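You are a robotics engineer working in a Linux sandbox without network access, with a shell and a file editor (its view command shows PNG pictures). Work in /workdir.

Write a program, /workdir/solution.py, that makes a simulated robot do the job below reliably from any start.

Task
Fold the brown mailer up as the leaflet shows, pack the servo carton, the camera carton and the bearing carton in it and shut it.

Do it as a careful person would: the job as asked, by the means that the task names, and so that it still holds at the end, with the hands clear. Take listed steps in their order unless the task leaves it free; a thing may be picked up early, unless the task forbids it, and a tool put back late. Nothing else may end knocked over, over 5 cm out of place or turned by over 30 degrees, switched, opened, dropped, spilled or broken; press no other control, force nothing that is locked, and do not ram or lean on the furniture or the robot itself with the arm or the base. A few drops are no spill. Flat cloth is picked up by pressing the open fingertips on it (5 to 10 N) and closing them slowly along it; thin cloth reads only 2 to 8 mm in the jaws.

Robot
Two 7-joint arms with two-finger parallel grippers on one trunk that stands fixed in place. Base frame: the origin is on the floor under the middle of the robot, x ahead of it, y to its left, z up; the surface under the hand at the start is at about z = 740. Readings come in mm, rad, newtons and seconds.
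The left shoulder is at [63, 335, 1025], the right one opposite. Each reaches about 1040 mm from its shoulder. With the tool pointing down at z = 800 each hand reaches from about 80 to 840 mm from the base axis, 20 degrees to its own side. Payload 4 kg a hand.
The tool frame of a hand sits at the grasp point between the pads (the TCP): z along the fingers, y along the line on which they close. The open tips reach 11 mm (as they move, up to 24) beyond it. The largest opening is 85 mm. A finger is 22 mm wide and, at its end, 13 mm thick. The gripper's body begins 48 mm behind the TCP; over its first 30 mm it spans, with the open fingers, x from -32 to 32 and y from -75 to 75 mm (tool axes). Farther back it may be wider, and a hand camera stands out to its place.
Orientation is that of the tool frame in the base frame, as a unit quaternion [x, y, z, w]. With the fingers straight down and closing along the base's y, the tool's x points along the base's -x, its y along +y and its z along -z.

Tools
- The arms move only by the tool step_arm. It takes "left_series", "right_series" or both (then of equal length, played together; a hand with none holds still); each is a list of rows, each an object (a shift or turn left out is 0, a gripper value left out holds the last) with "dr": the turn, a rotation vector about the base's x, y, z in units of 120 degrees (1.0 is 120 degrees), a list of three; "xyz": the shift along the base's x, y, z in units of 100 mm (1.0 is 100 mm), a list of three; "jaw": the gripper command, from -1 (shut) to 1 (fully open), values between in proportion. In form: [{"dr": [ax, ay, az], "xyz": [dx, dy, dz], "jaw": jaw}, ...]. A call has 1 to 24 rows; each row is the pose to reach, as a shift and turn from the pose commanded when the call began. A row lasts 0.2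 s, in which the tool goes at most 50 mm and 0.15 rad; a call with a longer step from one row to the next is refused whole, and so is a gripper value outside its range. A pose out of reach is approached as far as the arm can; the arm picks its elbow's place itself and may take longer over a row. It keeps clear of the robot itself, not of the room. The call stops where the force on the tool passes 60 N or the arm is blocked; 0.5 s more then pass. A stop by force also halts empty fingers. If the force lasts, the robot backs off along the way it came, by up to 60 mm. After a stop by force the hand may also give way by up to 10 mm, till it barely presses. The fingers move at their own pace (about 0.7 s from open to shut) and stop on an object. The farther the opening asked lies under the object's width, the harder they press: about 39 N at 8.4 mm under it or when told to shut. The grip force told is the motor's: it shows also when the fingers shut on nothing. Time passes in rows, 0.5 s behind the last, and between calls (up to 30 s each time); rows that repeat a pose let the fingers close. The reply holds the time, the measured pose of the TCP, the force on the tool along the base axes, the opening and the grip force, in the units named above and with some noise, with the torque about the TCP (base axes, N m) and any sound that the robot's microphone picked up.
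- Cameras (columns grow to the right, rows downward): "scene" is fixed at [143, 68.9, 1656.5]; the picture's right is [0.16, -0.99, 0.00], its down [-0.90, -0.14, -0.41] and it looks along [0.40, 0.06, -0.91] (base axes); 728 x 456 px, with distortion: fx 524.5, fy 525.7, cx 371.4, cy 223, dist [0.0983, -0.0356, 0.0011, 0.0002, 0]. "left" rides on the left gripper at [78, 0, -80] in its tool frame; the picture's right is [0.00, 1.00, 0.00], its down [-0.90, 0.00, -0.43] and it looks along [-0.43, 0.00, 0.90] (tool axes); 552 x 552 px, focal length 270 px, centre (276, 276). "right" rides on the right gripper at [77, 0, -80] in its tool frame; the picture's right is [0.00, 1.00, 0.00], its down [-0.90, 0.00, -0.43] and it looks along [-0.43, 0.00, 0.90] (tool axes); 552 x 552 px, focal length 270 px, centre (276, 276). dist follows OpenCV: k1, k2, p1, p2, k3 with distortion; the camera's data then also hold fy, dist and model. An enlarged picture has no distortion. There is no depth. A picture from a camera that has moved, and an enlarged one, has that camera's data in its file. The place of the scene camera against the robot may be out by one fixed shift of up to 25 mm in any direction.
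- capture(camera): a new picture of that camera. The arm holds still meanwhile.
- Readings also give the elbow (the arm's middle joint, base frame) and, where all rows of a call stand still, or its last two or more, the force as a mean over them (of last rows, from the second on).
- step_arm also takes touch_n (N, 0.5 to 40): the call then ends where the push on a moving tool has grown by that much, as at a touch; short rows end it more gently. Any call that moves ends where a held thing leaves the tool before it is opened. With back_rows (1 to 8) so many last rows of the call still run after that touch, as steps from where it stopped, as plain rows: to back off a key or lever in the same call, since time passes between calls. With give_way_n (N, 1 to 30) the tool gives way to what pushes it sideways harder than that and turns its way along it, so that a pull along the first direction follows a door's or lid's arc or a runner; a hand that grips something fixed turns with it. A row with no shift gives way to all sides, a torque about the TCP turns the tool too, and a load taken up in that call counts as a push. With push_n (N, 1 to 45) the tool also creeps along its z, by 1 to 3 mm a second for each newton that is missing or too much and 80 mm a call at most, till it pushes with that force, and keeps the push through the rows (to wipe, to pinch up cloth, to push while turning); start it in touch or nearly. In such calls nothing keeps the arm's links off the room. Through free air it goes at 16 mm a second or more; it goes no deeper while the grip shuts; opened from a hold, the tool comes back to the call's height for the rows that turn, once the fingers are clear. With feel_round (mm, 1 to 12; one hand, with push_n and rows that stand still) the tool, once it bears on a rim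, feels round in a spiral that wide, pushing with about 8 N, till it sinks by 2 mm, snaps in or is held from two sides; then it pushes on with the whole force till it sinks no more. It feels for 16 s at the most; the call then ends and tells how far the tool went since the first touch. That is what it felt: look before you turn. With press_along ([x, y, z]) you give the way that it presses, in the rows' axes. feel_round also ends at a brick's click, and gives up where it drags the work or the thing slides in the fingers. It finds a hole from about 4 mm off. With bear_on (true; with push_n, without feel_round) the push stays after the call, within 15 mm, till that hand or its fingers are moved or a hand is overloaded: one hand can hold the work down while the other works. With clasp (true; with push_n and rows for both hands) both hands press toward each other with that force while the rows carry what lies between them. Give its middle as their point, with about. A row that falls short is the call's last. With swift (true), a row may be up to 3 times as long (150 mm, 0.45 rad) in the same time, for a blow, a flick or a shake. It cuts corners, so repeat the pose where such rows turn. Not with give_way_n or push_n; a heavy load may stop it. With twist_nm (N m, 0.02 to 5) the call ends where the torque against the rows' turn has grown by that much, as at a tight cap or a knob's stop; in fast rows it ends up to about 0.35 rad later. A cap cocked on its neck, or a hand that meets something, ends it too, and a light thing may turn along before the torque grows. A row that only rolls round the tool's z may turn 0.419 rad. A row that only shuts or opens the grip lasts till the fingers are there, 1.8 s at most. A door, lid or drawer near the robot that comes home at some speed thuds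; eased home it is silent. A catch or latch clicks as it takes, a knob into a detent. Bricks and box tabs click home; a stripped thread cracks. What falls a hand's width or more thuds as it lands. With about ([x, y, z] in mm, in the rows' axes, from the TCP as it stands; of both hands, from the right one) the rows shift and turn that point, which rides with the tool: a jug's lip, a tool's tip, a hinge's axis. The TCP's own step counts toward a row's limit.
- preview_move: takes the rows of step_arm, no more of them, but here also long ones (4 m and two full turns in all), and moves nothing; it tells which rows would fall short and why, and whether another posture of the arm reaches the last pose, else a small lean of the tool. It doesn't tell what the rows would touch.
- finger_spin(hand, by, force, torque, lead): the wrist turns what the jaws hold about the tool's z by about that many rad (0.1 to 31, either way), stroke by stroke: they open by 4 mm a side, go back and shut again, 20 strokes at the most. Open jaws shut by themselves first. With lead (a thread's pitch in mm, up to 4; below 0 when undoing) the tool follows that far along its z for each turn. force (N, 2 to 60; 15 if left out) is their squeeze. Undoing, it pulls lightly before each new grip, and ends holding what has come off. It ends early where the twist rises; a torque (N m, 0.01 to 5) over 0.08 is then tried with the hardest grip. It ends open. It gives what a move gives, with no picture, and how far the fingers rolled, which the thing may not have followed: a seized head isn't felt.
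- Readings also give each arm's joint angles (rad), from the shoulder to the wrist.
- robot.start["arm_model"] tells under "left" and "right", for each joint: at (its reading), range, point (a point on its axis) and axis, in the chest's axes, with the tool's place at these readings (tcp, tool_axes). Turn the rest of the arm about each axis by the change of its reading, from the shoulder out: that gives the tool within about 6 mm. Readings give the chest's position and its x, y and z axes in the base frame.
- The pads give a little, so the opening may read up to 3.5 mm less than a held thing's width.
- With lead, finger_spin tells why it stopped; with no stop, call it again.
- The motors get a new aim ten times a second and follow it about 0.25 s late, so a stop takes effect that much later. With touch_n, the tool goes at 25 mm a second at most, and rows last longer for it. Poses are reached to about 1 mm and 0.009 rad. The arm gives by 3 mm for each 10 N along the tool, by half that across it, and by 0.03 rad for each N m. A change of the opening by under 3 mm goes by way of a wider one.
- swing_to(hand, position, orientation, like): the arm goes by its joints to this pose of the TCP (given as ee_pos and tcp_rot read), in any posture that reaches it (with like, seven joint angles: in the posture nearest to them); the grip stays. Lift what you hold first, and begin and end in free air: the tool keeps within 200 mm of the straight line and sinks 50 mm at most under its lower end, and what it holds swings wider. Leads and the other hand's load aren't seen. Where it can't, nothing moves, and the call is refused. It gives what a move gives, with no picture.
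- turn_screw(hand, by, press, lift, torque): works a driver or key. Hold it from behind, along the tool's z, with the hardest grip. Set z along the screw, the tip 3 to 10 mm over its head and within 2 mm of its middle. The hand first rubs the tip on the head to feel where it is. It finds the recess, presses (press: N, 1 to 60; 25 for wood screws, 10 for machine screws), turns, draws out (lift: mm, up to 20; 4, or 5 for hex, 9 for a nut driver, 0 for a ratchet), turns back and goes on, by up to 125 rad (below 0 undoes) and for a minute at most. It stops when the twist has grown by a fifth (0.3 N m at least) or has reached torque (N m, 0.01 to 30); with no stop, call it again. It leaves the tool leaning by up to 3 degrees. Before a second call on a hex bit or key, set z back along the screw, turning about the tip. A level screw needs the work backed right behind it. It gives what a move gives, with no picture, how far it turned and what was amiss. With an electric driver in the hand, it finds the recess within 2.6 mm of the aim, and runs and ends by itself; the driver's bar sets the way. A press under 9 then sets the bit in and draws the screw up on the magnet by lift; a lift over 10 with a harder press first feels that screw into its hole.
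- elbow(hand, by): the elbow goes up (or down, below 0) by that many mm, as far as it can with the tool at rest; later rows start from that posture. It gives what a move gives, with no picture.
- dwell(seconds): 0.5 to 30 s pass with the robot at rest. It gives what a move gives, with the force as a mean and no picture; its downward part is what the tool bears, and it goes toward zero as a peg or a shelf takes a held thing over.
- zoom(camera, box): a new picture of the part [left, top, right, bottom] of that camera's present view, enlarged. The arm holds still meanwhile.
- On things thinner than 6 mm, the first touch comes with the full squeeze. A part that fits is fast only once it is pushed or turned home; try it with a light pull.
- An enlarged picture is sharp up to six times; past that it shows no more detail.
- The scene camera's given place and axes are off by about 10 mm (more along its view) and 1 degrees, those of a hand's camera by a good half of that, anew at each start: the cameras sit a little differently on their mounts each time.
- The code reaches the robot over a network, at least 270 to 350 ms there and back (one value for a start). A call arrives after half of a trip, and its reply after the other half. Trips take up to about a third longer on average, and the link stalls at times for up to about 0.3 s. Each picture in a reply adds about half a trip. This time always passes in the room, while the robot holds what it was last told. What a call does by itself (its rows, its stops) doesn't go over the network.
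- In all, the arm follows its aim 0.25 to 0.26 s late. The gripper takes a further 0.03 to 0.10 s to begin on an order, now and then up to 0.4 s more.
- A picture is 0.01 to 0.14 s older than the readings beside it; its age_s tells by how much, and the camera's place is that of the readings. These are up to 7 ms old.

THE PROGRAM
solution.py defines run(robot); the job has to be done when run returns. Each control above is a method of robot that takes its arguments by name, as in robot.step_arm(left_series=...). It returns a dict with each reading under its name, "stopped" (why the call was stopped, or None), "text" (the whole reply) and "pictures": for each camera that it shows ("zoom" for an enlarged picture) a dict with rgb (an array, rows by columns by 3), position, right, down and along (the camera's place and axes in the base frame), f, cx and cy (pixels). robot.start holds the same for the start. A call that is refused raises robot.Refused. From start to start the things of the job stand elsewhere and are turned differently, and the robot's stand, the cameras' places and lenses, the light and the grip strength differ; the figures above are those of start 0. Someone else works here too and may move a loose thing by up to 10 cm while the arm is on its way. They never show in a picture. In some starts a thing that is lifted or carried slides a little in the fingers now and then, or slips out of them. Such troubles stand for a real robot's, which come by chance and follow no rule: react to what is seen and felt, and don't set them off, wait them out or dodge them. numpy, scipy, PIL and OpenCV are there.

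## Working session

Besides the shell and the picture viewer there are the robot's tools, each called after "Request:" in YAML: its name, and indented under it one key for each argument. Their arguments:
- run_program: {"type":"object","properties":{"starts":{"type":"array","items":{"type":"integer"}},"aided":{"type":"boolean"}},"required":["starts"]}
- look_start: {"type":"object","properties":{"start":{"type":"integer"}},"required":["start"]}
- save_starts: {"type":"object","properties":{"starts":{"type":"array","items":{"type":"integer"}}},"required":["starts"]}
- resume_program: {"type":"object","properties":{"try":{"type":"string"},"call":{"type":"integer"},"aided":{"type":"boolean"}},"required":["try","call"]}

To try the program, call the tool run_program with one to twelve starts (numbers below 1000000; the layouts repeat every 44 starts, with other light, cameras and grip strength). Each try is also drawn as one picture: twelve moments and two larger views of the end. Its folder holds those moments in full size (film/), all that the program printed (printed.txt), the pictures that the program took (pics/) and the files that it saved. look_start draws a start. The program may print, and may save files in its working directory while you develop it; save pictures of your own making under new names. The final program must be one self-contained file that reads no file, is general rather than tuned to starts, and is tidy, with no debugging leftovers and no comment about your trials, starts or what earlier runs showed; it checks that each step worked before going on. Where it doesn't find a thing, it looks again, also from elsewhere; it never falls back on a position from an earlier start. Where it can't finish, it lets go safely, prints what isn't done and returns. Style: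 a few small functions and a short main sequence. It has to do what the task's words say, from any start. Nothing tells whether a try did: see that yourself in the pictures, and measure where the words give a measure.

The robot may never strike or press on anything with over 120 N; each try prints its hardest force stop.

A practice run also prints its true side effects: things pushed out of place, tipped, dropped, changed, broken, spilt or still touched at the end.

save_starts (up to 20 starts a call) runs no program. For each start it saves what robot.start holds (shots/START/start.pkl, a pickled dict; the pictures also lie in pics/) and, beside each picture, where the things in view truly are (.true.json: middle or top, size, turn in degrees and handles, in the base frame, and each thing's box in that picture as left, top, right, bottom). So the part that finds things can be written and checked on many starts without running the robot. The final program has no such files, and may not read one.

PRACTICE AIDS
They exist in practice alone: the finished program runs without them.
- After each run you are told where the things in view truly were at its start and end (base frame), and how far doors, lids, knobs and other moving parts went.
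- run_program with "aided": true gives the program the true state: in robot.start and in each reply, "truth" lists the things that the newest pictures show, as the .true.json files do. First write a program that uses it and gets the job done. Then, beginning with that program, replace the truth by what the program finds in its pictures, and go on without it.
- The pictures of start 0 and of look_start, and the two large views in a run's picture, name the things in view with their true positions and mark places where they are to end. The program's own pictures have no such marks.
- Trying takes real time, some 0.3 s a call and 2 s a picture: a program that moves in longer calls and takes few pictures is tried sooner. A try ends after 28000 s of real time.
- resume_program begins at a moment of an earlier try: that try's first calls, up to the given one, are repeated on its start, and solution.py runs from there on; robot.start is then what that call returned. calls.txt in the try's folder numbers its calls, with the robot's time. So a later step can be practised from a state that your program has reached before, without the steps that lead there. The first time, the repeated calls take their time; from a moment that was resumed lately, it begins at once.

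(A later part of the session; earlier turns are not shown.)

View /workdir/dev/s.png

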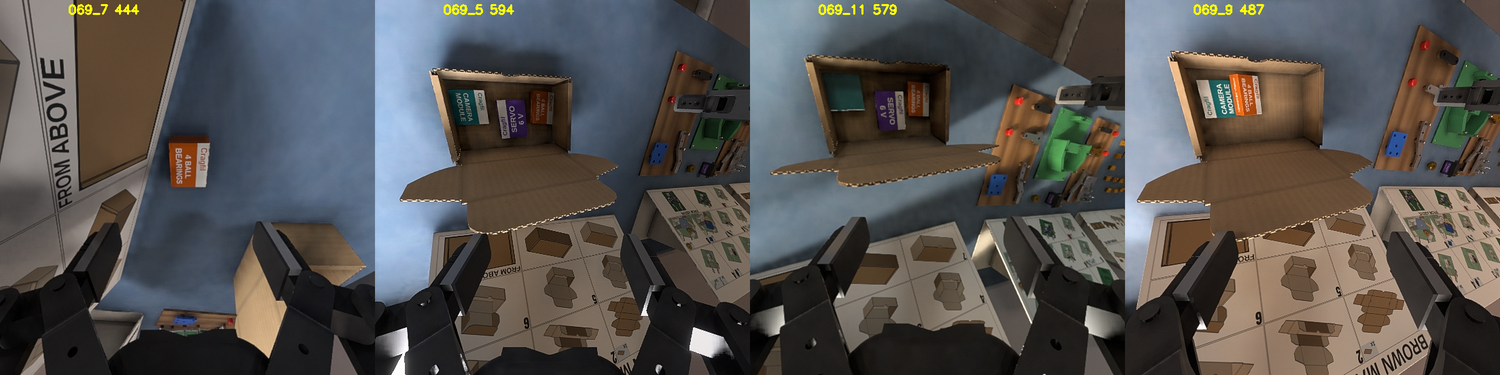

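```bash
cd /workdir && wc -l dev/src/*.py && cat dev/src/a_geometry.py dev/src/c_hands.py
```

```text
  183 dev/src/a_geometry.py
  264 dev/src/b_vision.py
  232 dev/src/c_hands.py
  124 dev/src/d_plan.py
  101 dev/src/e_look.py
  156 dev/src/f_cartons.py
  362 dev/src/g_fold.py
   70 dev/src/h_main.py
 1492 total
"""Folds the mailer, packs the three cartons into it and shuts it.

Lengths are in mm and angles in degrees; heights count from the table top. The mailer's own
frame lies in the middle of its floor, with x toward the lid and y to the left.
"""
import contextlib
import itertools
import re

import cv2
import numpy as np
from scipy.spatial.transform import Rotation

TABLE = np.array([0, 0, 740.0])
SIDE = {'left': 1, 'right': -1}


class Failed(Exception):
    """A step did not work; the text says what is not done."""


# ---------------------------------------------------------------- geometry

def vec(*values):
    return np.array(values, float)


def unit(vector):
    return vector / np.linalg.norm(vector)


def sin(angle):
    return np.sin(np.radians(angle))


def cos(angle):
    return np.cos(np.radians(angle))


def wrap(angle, period=360):
    return (angle + period / 2) % period - period / 2


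def turn(rotation_vector):
    return cv2.Rodrigues(np.radians(vec(*rotation_vector)))[0]


def grid(*axes):
    return np.stack(np.meshgrid(*axes, indexing='ij'), -1).reshape(-1, len(axes)).astype(float)


def place(points, spots):
    """Points of a thing in the base frame, for one (x, y, yaw) of the thing or for many."""
    x, y, yaw = np.moveaxis(np.asarray(spots, float)[..., None], -2, 0)
    px, py, pz = np.asarray(points, float).T
    return np.stack(np.broadcast_arrays(x + cos(yaw) * px - sin(yaw) * py,
                                        y + sin(yaw) * px + cos(yaw) * py, pz), -1)


def pose(x, y, z, lean_x=0, lean_y=0, azimuth=180, gap=0):
    """A hand's pose: where its fingertips are, the way the tool's back leans, the side its
    camera is on, and the opening of the fingers."""
    return vec(x, y, z, lean_x, lean_y, azimuth, gap)


def shift(x=0, y=0, z=0):
    return vec(x, y, z, 0, 0, 0, 0)


def with_gap(q, gap):
    return vec(*q[:6], gap)


class Frame:
    """The place of a thing on the table."""

    def __init__(self, x, y, yaw):
        self.spot = vec(x, y, yaw)

    def along(self, x, y):
        return place([(x, y, 0)], (0, 0, self.spot[2]))[0, :2]

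    def at(self, x, y, z, lean_x=0, lean_y=0, azimuth=180, gap=0):
        """A hand's pose that is given in this frame."""
        return pose(*place([(x, y, z)], self.spot)[0], *self.along(lean_x, lean_y),
                    azimuth + self.spot[2], gap)

    def local(self, spot):
        """The x and y of a place in this frame."""
        return place([(*(spot - self.spot)[:2], 0)], (0, 0, -self.spot[2]))[0, :2]

    def near(self, spot, mm, degrees):
        error = self.spot - spot
        return np.hypot(*error[:2]) < mm and abs(wrap(error[2])) < degrees


# ---------------------------------------------------------------- the mailer

def list_panels():
    """name: (the panel it hangs on, the way it points, how far out its crease is, outline)"""
    def scaled(points, sx, sy):
        return [(sx * x, sy * y) for x, y in points]

    def across(points):
        return points + scaled(points[::-1], 1, -1)

    def lengthwise(points):
        return points + scaled(points[::-1], -1, 1)

    panels = {
        'floor': (None, (0, 0), 0, across([(-51.2, 87.2), (51.2, 87.2)])),
        'front': ('floor', (-1, 0), 51.2, across(
            [(-51.2, 84.6), (-111.8, 84.6), (-111.8, 11.3), (-106, 9.5), (-101.5, 3)])),
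        'back': ('floor', (1, 0), 51.2, across([(51.2, 84.6), (111.7, 84.6)])),
        'lid': ('back', (1, 0), 111.7, across([(111.7, 77.7), (211.4, 77.7)])),
        'tuck': ('lid', (1, 0), 211.4, across(
            [(211.4, 72.8), (244, 72.8), (252.5, 70.7), (259.7, 65.7), (264, 59.5), (266, 51)]))}
    ear = [(54.5, 84.6), (55.5, 129), (58.4, 131.4), (94, 131.4), (108.4, 106.8), (109.8, 84.6)]
    wing = [(115, 77.7), (115.5, 84), (119.7, 95.5), (124.9, 103.1), (132.3, 111), (143.1, 120),
            (155.5, 128.8), (187, 128.8), (206, 77.7)]
    for side, s in SIDE.items():
        for name, parent, crease, outline in (
                ('front ear', 'front', 84.6, scaled(ear, -1, 1)),
                ('back ear', 'back', 84.6, ear),
                ('wing', 'lid', 77.7, wing),
                ('outer', 'floor', 87.2, lengthwise([(52.6, 87.2), (52.6, 147.8)])),
                ('ridge', side + ' outer', 147.8, lengthwise([(48.7, 147.8), (48.7, 153.2)])),
                ('inner', side + ' ridge', 153.2,
                 lengthwise([(48.5, 153.2), (45.5, 212), (10, 212), (8, 214.5)]))):
            panels[f'{side} {name}'] = (parent, (0, s), crease, scaled(outline, 1, s))
    return panels


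def rim_of(outline, spacing=7):
    """Points along an outline, each with the direction that points out of it."""
    corners = np.c_[outline, np.ones(len(outline))]
    up = (0, 0, np.sign(cv2.contourArea(np.float32(outline), oriented=True)))
    points, outward = [], []
    for a, b in zip(corners, np.roll(corners, -1, 0)):
        length = np.linalg.norm(b - a)
        count = int(length / spacing)
        points += [a + (b - a) * (k + .5) / count for k in range(count)]
        outward += [np.cross(b - a, up) / length] * count
    return np.array(points), np.array(outward)


PANELS = list_panels()
RIMS = {name: rim_of(panel[3]) for name, panel in PANELS.items()}
CREASES = list(PANELS)[1:]


class Mailer(Frame):
    """The mailer's place and the angles of its creases, as last seen and as expected."""

    def __init__(self, x, y, yaw, angles=None):
        super().__init__(x, y, yaw)
        self.angles = dict.fromkeys(CREASES, 0.0) | (angles or {})
        self.expected = dict.fromkeys(CREASES, (0, .3))

    def expect(self, angles, doubt):
        self.angles.update(angles)
        self.expected.update({name: (angle, doubt) for name, angle in angles.items()})

    def hinged(self):
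        """The turn and shift of each panel from where it lies in the flat blank."""
        moves = {'floor': (np.eye(3), np.zeros(3))}
        for name in CREASES:
            parent, (dx, dy), crease, _ = PANELS[name]
            fold, hinge = turn(vec(dy, -dx, 0) * self.angles[name]), vec(dx * crease, dy * crease, 1)
            turned, shifted = moves[parent]
            moves[name] = turned @ fold, shifted + turned @ (hinge - fold @ hinge)
        return moves

    def outlines(self):
        return [place(np.c_[PANELS[name][3], np.ones(len(PANELS[name][3]))] @ turned.T + shifted, self.spot)
                for name, (turned, shifted) in self.hinged().items()]

    def rim(self, out=0.0, up=0.0):
        """The edge points of all panels in the mailer's frame, moved out of and off each panel."""
        return np.vstack([(RIMS[name][0] + out * RIMS[name][1] + (0, 0, up)) @ turned.T + shifted
                          for name, (turned, shifted) in self.hinged().items()])


# ---------------------------------------------------------------- moving

UPPER_ARM, FOREARM = 421, 314


def tip_length(gap):
    """How far the fingertips reach beyond the tool's origin."""
    return np.interp(gap, [0, 21, 43, 64, 85], [24.1, 24.1, 22, 17.9, 11.2])


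def tool_axes(q):
    return turn((-q[4], q[3], 0)) @ turn((0, 0, q[5])) @ np.diag([1, -1, -1])


def wrist(q):
    return q[:3] - 334 * tool_axes(q)[:, 2]


def shoulder(side):
    return vec(60, 335 * side, 1025) - TABLE


def arm_line(side, q, out=70):
    """Shoulder, elbow, wrist and fingertips at this pose, with the elbow swung out by this angle."""
    reach = wrist(q) - shoulder(side)
    length, ahead = np.clip(np.linalg.norm(reach), 200, 730), unit(reach)
    along = (length ** 2 + UPPER_ARM ** 2 - FOREARM ** 2) / (2 * length)
    aside = turn(-side * out * ahead) @ unit(vec(0, 0, 1) - ahead[2] * ahead)
    elbow = shoulder(side) + along * ahead + np.sqrt(UPPER_ARM ** 2 - along ** 2) * aside
    return np.array([shoulder(side), elbow, wrist(q), q[:3]])


def posture(side, q):
    """The joint angles at this pose, with the elbow out so far that the wrist can roll both ways."""
    def joints(out):
        links = np.array([(0, 0, 1), *map(unit, np.diff(arm_line(side, q, out), axis=0))])
        hinges = [vec(0, 1, 0), *np.cross(links[:-1], links[1:]), -tool_axes(q)[:, 1]]
        twists = [np.arctan2(np.cross(a, b) @ link, a @ b) for a, b, link in zip(hinges, hinges[1:], links)]
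        bends = np.arccos((links[:-1] * links[1:]).sum(1))
        return np.degrees(np.insert(twists * vec(-side, side, side, side), (1, 2, 3), bends))
    return min(map(joints, (70, 80, 90, 55, 40)), key=lambda angles: max(abs(angles[6]), 165))


class Hand:
    """One arm, moved through fingertip poses."""

    def __init__(self, rig, name):
        self.rig, self.name, self.side = rig, name, SIDE[name]
        self.other = None
        self.bearing, self.post, self.taken_at = 0, None, None
        self.aim = pose(0, 0, 0, gap=min(self.reading('opening'), 85))
        self.sync()

    def reading(self, key):
        return self.rig.reply[f'{self.name}_{key}']

    def joints(self):
        return np.degrees(self.reading('joint angles'))

    def force(self):
        return vec(*(self.rig.reply.get(f'{self.name}_mean force') or self.reading('wrist_force')))

    def is_free(self):
        return np.linalg.norm(self.force()) < 2.5

    def tool_frame(self, q):
        axes = tool_axes(q)
        return q[:3] + self.origin() - axes[:, 2] * tip_length(q[6]), axes

    def origin(self):
        return TABLE + self.rig.cameras[self.name].error[6:]

    def measured(self):
        axes = Rotation.from_quat(self.reading('tcp_rot')).as_matrix()
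        back, gap = -axes[:, 2], self.aim[6]
        slant = max(np.hypot(*back[:2]), 1e-9)
        lean = back[:2] / slant * np.degrees(np.arctan2(slant, back[2]))
        x, y, _ = turn((-lean[1], lean[0], 0)).T @ axes[:, 0]
        tip = self.reading('ee_pos') - self.origin() - back * tip_length(gap)
        return pose(*tip, *lean, np.degrees(np.arctan2(y, x)), gap)

    def is_at(self, q, within=6):
        return abs(wrap(self.measured() - q))[:6].max() < within

    def sync(self):
        self.aim = self.measured()

    def rows(self, way, mm):
        """The way cut into steps of at most so many mm."""
        rows, start = [], self.aim
        for end in way:
            end = pose(*end[:5], start[5] + wrap(end[5] - start[5]), end[6])
            length = np.linalg.norm(self.tool_frame(end)[0] - self.tool_frame(start)[0])
            angle = np.hypot(*(end - start)[3:5]) + abs(end - start)[5]
            rows += list(np.linspace(start, end, int(max(length / mm, angle / 8)) + 2)[1:])
            start = end
        return rows

    def play(self, rows, **options):
        origin, axes = self.tool_frame(self.aim)
        series = [{'xyz': list((position - origin) / 100),
                   'dr': list(Rotation.from_matrix(turned @ axes.T).as_rotvec(degrees=True) / 120),
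                   'jaw': float(np.clip(q[6] / 42.5 - 1, -1, 1))}
                  for q, (position, turned) in zip(rows, map(self.tool_frame, rows))]
        self.aim = rows[-1]
        return self.rig.call('step_arm', **{f'{self.name}_series': series}, **options)['stopped']

    def move(self, *way, mm=45, rest=0, sync=True):
        """Goes through the poses and rests for so many rows. With sync off, the way goes on
        from the pose last asked for, which keeps up a push."""
        if sync and self.is_free():
            self.sync()
        rows = self.rows(way, mm)
        rows += rows[-1:] * max(rest, mm > 30)
        stops = 0
        while rows:
            some, rows = rows[:24], rows[24:]
            why = self.play(some)
            if why:
                self.sync()
                stops += 1
                row = re.search(r'row (\d+)', why)
                if stops > 3 or not row or not ('held thing' in why or self.other.name in why):
                    raise Failed(f'the {self.name} hand was {why}')
                rows = self.rows(some[int(row.group(1)) - 1:] + rows, 45)
            self.other.keep_bearing(renew=bool(why))
        if self.is_free() and not self.is_at(self.aim, 4):
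            self.sync()

    def placed(self, q):
        """A pose that is given in the mailer's frame, mirrored for the right hand."""
        return self.rig.mailer.at(*(q * vec(1, self.side, 1, 1, self.side, self.side, 1)))

    def work(self, *way, sync=False, **options):
        self.move(*map(self.placed, way), sync=sync, **options)

    def rise(self, height):
        self.sync()
        if self.aim[2] < height - 3:
            self.move(self.aim + shift(z=height - self.aim[2]))

    def travel(self, q, height=0):
        """Goes to a pose by way of this height, and there takes the posture that suits the pose."""
        self.let_go()
        self.rise(height or q[2])
        end = q + shift(z=max(height - q[2], 0))
        joints = posture(self.side, end)
        if abs(joints - self.joints())[6] > 110:
            self.unwind(joints[6])
        self.move(end)
        if not self.is_at(end):
            self.move(end, rest=2)
        if not self.is_at(end):
            raise Failed(f'the {self.name} hand falls short of its aim')
        if abs(joints - self.joints()).max() > 15:
            self.swing(end)
        if height > q[2]:
            self.move(q)

    def swing(self, q):
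        """Goes to a pose in free air and to its usual posture, however the arm was wound before."""
        position, axes = self.tool_frame(q)
        self.rig.call('swing_to', hand=self.name, position=list(position), like=list(np.radians(posture(self.side, q))),
                      orientation=list(Rotation.from_matrix(axes).as_quat()))
        self.sync()

    def unwind(self, roll):
        """Rolls the wrist to this angle; where there is no room for that, nearer to the shoulder."""
        for _ in range(3):
            by = self.side * (posture(self.side, self.aim)[6] - roll)
            try:
                return self.swing(self.aim + pose(0, 0, 0, azimuth=by))
            except Failed:
                self.move(self.aim + shift(*90 * unit(shoulder(self.side)[:2] - self.aim[:2]), 15))

    def lower_elbow(self):
        """Takes the elbow well out, which keeps the wrist from straightening."""
        by = TABLE[2] + arm_line(self.side, self.aim, 85)[1, 2] - self.reading('elbow')[2]
        if by < -30:
            self.rig.call('elbow', hand=self.name, by=by)

    def bear(self, force):
        """Presses down, and keeps pressing while the other hand works."""
        self.play([self.aim] * 6, push_n=force, press_along=[0, 0, -1], bear_on=True)
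        self.bearing = force

    def keep_bearing(self, renew=False):
        if self.bearing and (renew or self.force()[2] < .6 * self.bearing):
            self.sync()
            if self.aim[2] < self.post[2] - 10:
                raise Failed(f'the {self.name} hand has slipped off the mailer')
            self.bear(self.bearing)

    def let_go(self):
        """Takes the fingers straight up from what they press on."""
        if self.bearing:
            self.bearing, self.post = 0, None
            self.rig.call('step_arm', **{f'{self.name}_series': [{'xyz': [0, 0, .4]}]})
            self.sync()

    def view(self):
        return self.rig.view(self.name)


class Rig:
    """The robot, its newest readings and what it knows of the mailer."""

    def __init__(self, robot):
        self.robot, self.reply = robot, robot.start
        self.cameras = {name: Camera() for name in ('left', 'right', 'scene')}
        self.left, self.right = self.hands = Hand(self, 'left'), Hand(self, 'right')
        self.left.other, self.right.other = self.right, self.left
        self.mailer, self.cartons, self.table, self.station = Mailer(0, 0, 0), {}, None, None
        self.clicks = 0

    def call(self, tool, **arguments):
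        try:
            reply = getattr(self.robot, tool)(**arguments)
        except self.robot.Refused as why:
            raise Failed(f'{tool} was refused: {why}') from None
        if 'left_ee_pos' in reply:
            self.reply = reply
        self.clicks += 'click' in reply['text']
        return reply

    def wait(self, seconds):
        self.call('dwell', seconds=seconds)

    def view(self, camera):
        return View(self.call('capture', camera=camera)['pictures'][camera], self.cameras[camera])
```

```bash
cd /workdir && cat dev/src/f_cartons.py dev/src/h_main.py
```

```text
# ---------------------------------------------------------------- handling the cartons

def direction_to(hand, spot):
    x, y = spot[:2] - shoulder(hand.side)[:2]
    return np.degrees(np.arctan2(y, x))


def obstruction(mailer, q):
    """How many edge points of the mailer's upright panels lie where the open hand is at this pose."""
    rim = place(mailer.rim(), mailer.spot)
    x, y, z = ((rim[rim[:, 2] > 25] - q[:3]) @ tool_axes(q)).T
    fingers, body = (abs(x) < 18) & (abs(y) < 75) & (z < 0), (abs(x) < 45) & (abs(y) < 85) & (z < -55)
    return (fingers | body | (abs(x - 70) < 40) & (abs(y) < 35) & (z < -70)).sum()


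def grip_on(hand, name, any_side):
    """The easiest pose in which to grip a carton; its gap is the carton's width there."""
    def cost(option):
        quarter, lean = option
        off = wrap(yaw + 90 * quarter - direction_to(hand, vec(x, y)))
        return (abs(off + 20) + lean + 4 * strain(hand.side, [grip(*option)], (0, 0, 0))
                + 50 * obstruction(hand.rig.mailer, grip(*option)))

    def grip(quarter, lean):
        return Frame(x, y, yaw + 90 * quarter).at(0, 0, height - 10.5, -lean, gap=(width, length)[quarter % 2])

    length, width, height = CARTONS[name]
    x, y, yaw = hand.rig.cartons[name].spot
    quarters = range(0, 4, 1 if any_side or length == width else 2)
    return grip(*min(itertools.product(quarters, (8, 16, 24, 32) if any_side else [14]), key=cost))


def is_packed(rig, name):
    return rig.mailer.angles['left outer'] > 80 and (abs(rig.mailer.local(rig.cartons[name].spot)) < (50, 85)).all()


def check_grip(hand, name):
    if abs(hand.reading('opening') - hand.taken_at[6]) > 4:
        raise Failed(f'the {name} carton is not in the fingers')


def pick(hand, name, any_side=False):
    """Takes a carton up, once it is seen to lie still from high up and from close above."""
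    cartons, still = hand.rig.cartons, 0
    for _ in range(8):
        before = cartons[name].spot
        hand.travel(with_gap(grip_on(hand, name, any_side), 85) + shift(z=30 if still else 85))
        seek_carton(hand, name, [hand.view()])
        if is_packed(hand.rig, name):
            raise Failed(f'the {name} carton has fallen into the mailer')
        still = still + 1 if cartons[name].near(before, 12, 360) else 0
        if still == 2:
            break
    else:
        raise Failed(f'the {name} carton does not stay in its place')
    grip = grip_on(hand, name, any_side)
    hand.travel(with_gap(grip, grip[6] + 18) + shift(z=25))
    hand.move(with_gap(grip, grip[6] + 18), mm=10)
    hand.taken_at = grip
    hand.move(with_gap(grip, grip[6] - 10), rest=3)
    hand.rise(grip[2] + 40)
    check_grip(hand, name)


def set_down(hand, q):
    """Lowers the held carton to this pose and lets go of it."""
    width = hand.reading('opening')
    hand.move(with_gap(q, width - 10) + shift(z=10), mm=20)
    hand.move(with_gap(q, width - 10), mm=4)
    hand.taken_at = None
    hand.move(with_gap(q, width + 5), rest=2, sync=False)
    hand.rise(36)


def park(hand, name, spot):
    pick(hand, name, any_side=True)
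    z, lean = hand.taken_at[2] + .5, np.hypot(*hand.taken_at[3:5])
    q = Frame(*spot[:2], direction_to(hand, spot) - 15).at(0, 0, z, -lean, gap=hand.aim[6])
    hand.travel(q + shift(z=40))
    check_grip(hand, name)
    set_down(hand, q)
    hand.rise(90)
    hand.rig.cartons[name] = Frame(*spot)


def make_room(rig):
    """Moves the cartons that lie where the mailer is to go."""
    hand, table = rig.right, rig.table
    for _ in range(5):
        go_home(hand)
        views = [hand.view()]
        for name in CARTONS:
            seek_carton(hand, name, views)
        ways = [way_between(table, *ends) for ends in ((rig.mailer.spot, table.back_place),
                                                       (table.back_place, table.sides_place))]
        moves = parking(table, rig.cartons, np.vstack(ways))
        if not moves:
            return
        for name, spot in moves.items():
            park(hand, name, spot)
    raise Failed('the cartons stay in the way')


def find_packed(hand, name):
    """A carton's place in the mailer's frame."""
    rig, view = hand.rig, approach(hand, OVERLOOK)
    floor = patches([place([(-40, -70, 0), (40, -70, 0), (40, 70, 0), (-40, 70, 0)], rig.mailer.spot)])
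    carton = find_carton([view], rig.mailer, name, floor)
    if carton is None:
        rig.cartons[name] = Frame(*hand.placed(pose(-20, 250, 0))[:3])
        raise Failed(f'the {name} carton is not in the mailer')
    rig.cartons[name] = carton
    return rig.mailer.local(carton.spot)


def put_in(hand, name, x, y, z):
    """Sets a carton down in the mailer's middle, where the fingers have room to let go."""
    rig, mailer = hand.rig, hand.rig.mailer
    retire(hand.other)
    if not is_packed(rig, name):
        if hand.aim[2] > 200:
            hand.travel(hand.placed(pose(-20, 250, 240, gap=85)))
        easier_place = parking(rig.table, rig.cartons, [mailer.spot]).get(name)
        if easier_place is not None:
            park(hand, name, easier_place)
        pick(hand, name)
        held = hand.aim[6]
        hand.travel(hand.placed(pose(-20, 220, hand.aim[2], -14, gap=held)))
        check_grip(hand, name)
        approach(hand, pose(-15, hand.side * y, 85, -14, gap=held))
        check_grip(hand, name)
        hand.move(mailer.at(min(x, 8), y, 60, -14, gap=held), mm=20)
        set_down(hand, mailer.at(x, y, hand.taken_at[2] + z, -14))
        hand.move(mailer.at(-15, 0, 100, -14, gap=hand.aim[6]))
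    find_packed(hand, name)


def slide_aside(hand, name, side, offset, lean):
    """Pushes a packed carton along the floor till it lies near a side wall, which the wing must still pass."""
    def finger(y, z):
        return mailer.at(x + offset, side * y, z, lean)

    mailer, half = hand.rig.mailer, CARTONS[name][1] / 2
    x, y = mailer.local(hand.rig.cartons[name].spot)
    for _ in range(3):
        if side * y + half > 65:
            return
        start, end = side * y - half - 21, 56 - 2 * half
        hand.travel(mailer.at(-15, side * start, 100, lean), 240)
        hand.move(finger(start, 30), rest=1)
        hand.move(finger(start, 9), finger(end, 9), mm=8, rest=1)
        hand.move(finger(end - 3, 9), finger(end - 3, 30), mailer.at(-15, 0, 100, lean))
        x, y = find_packed(hand, name)
    raise Failed(f'the {name} carton does not slide aside')


# ---------------------------------------------------------------- the job

def draw_back(hand):
    """Puts a held carton back, opens the fingers, draws them off the work and takes them home."""
    hand.let_go()
    taken_at, hand.taken_at = hand.taken_at, None
    if taken_at is not None and hand.reading('opening') > hand.aim[6] + 4:
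        hand.travel(with_gap(taken_at, hand.aim[6]) + shift(z=35), 100)
        set_down(hand, taken_at + shift(z=1))
    hand.sync()
    q = with_gap(hand.aim, min(hand.reading('opening') + 12, 85))
    hand.move(q, rest=2)
    hand.move(q - shift(*tool_axes(q)[:, 2] * np.clip(200 - q[2], 0, 50)), mm=20)
    go_home(hand)


def back_off(rig):
    """Clears both hands of the work, the one that holds it down last."""
    for hand in sorted(rig.hands, key=lambda hand: hand.bearing):
        for clear in (draw_back, draw_back, lambda hand: hand.swing(home(hand))):
            try:
                clear(hand)
                break
            except Failed as why:
                print(f'backing off: {why}')


def attempt(rig, step, arguments):
    """Does a step with the mailer in its place; where that fails, backs off and tries again."""
    for tries_left in (3, 2, 1, 0):
        try:
            if rig.station is not None:
                carry(rig.right, rig.station)
            return step(*arguments)
        except Failed as why:
            print(f'{step.__name__}: {why}')
            back_off(rig)
            if not tries_left:
                raise


def move_on(rig):
    """Takes the mailer to the place for the next folds."""
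    rig.station = rig.table.sides_place if rig.mailer.angles['back'] > 60 else rig.table.back_place
    carry(rig.right, rig.station)


def list_steps(rig):
    left, right = rig.hands
    return [
        (survey, rig), (make_room, rig), (raise_front, rig),
        (make_room, rig), (move_on, rig), (raise_back, left), (move_on, rig),
        (fold_ear, left, 'back'), (fold_ear, left, 'front'), (fold_ear, right, 'back'), (fold_ear, right, 'front'),
        (square_walls, right), (raise_side, right), (raise_side, left), (lock_side, left), (lock_side, right),
        (put_in, right, 'camera', 22, -10, 2.5), (slide_aside, right, 'camera', -1, 0, -14),
        (put_in, right, 'bearing', -14, 14, 2.5), (slide_aside, right, 'bearing', 1, -5, -8),
        (put_in, right, 'servo', 4, 4.5, 10.5),
        (fold_wing, left), (fold_tuck, right), (fold_wing, right), (shut, right), (square_ends, right)]


def run(robot):
    rig = Rig(robot)
    steps = list_steps(rig)
    for number, (step, *arguments) in enumerate(steps):
        try:
            attempt(rig, step, arguments)
        except Failed:
            print('Not done:', ', '.join(step.__name__ for step, *_ in steps[number:]))
            return
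    print('The mailer is folded, packed and shut.')
```

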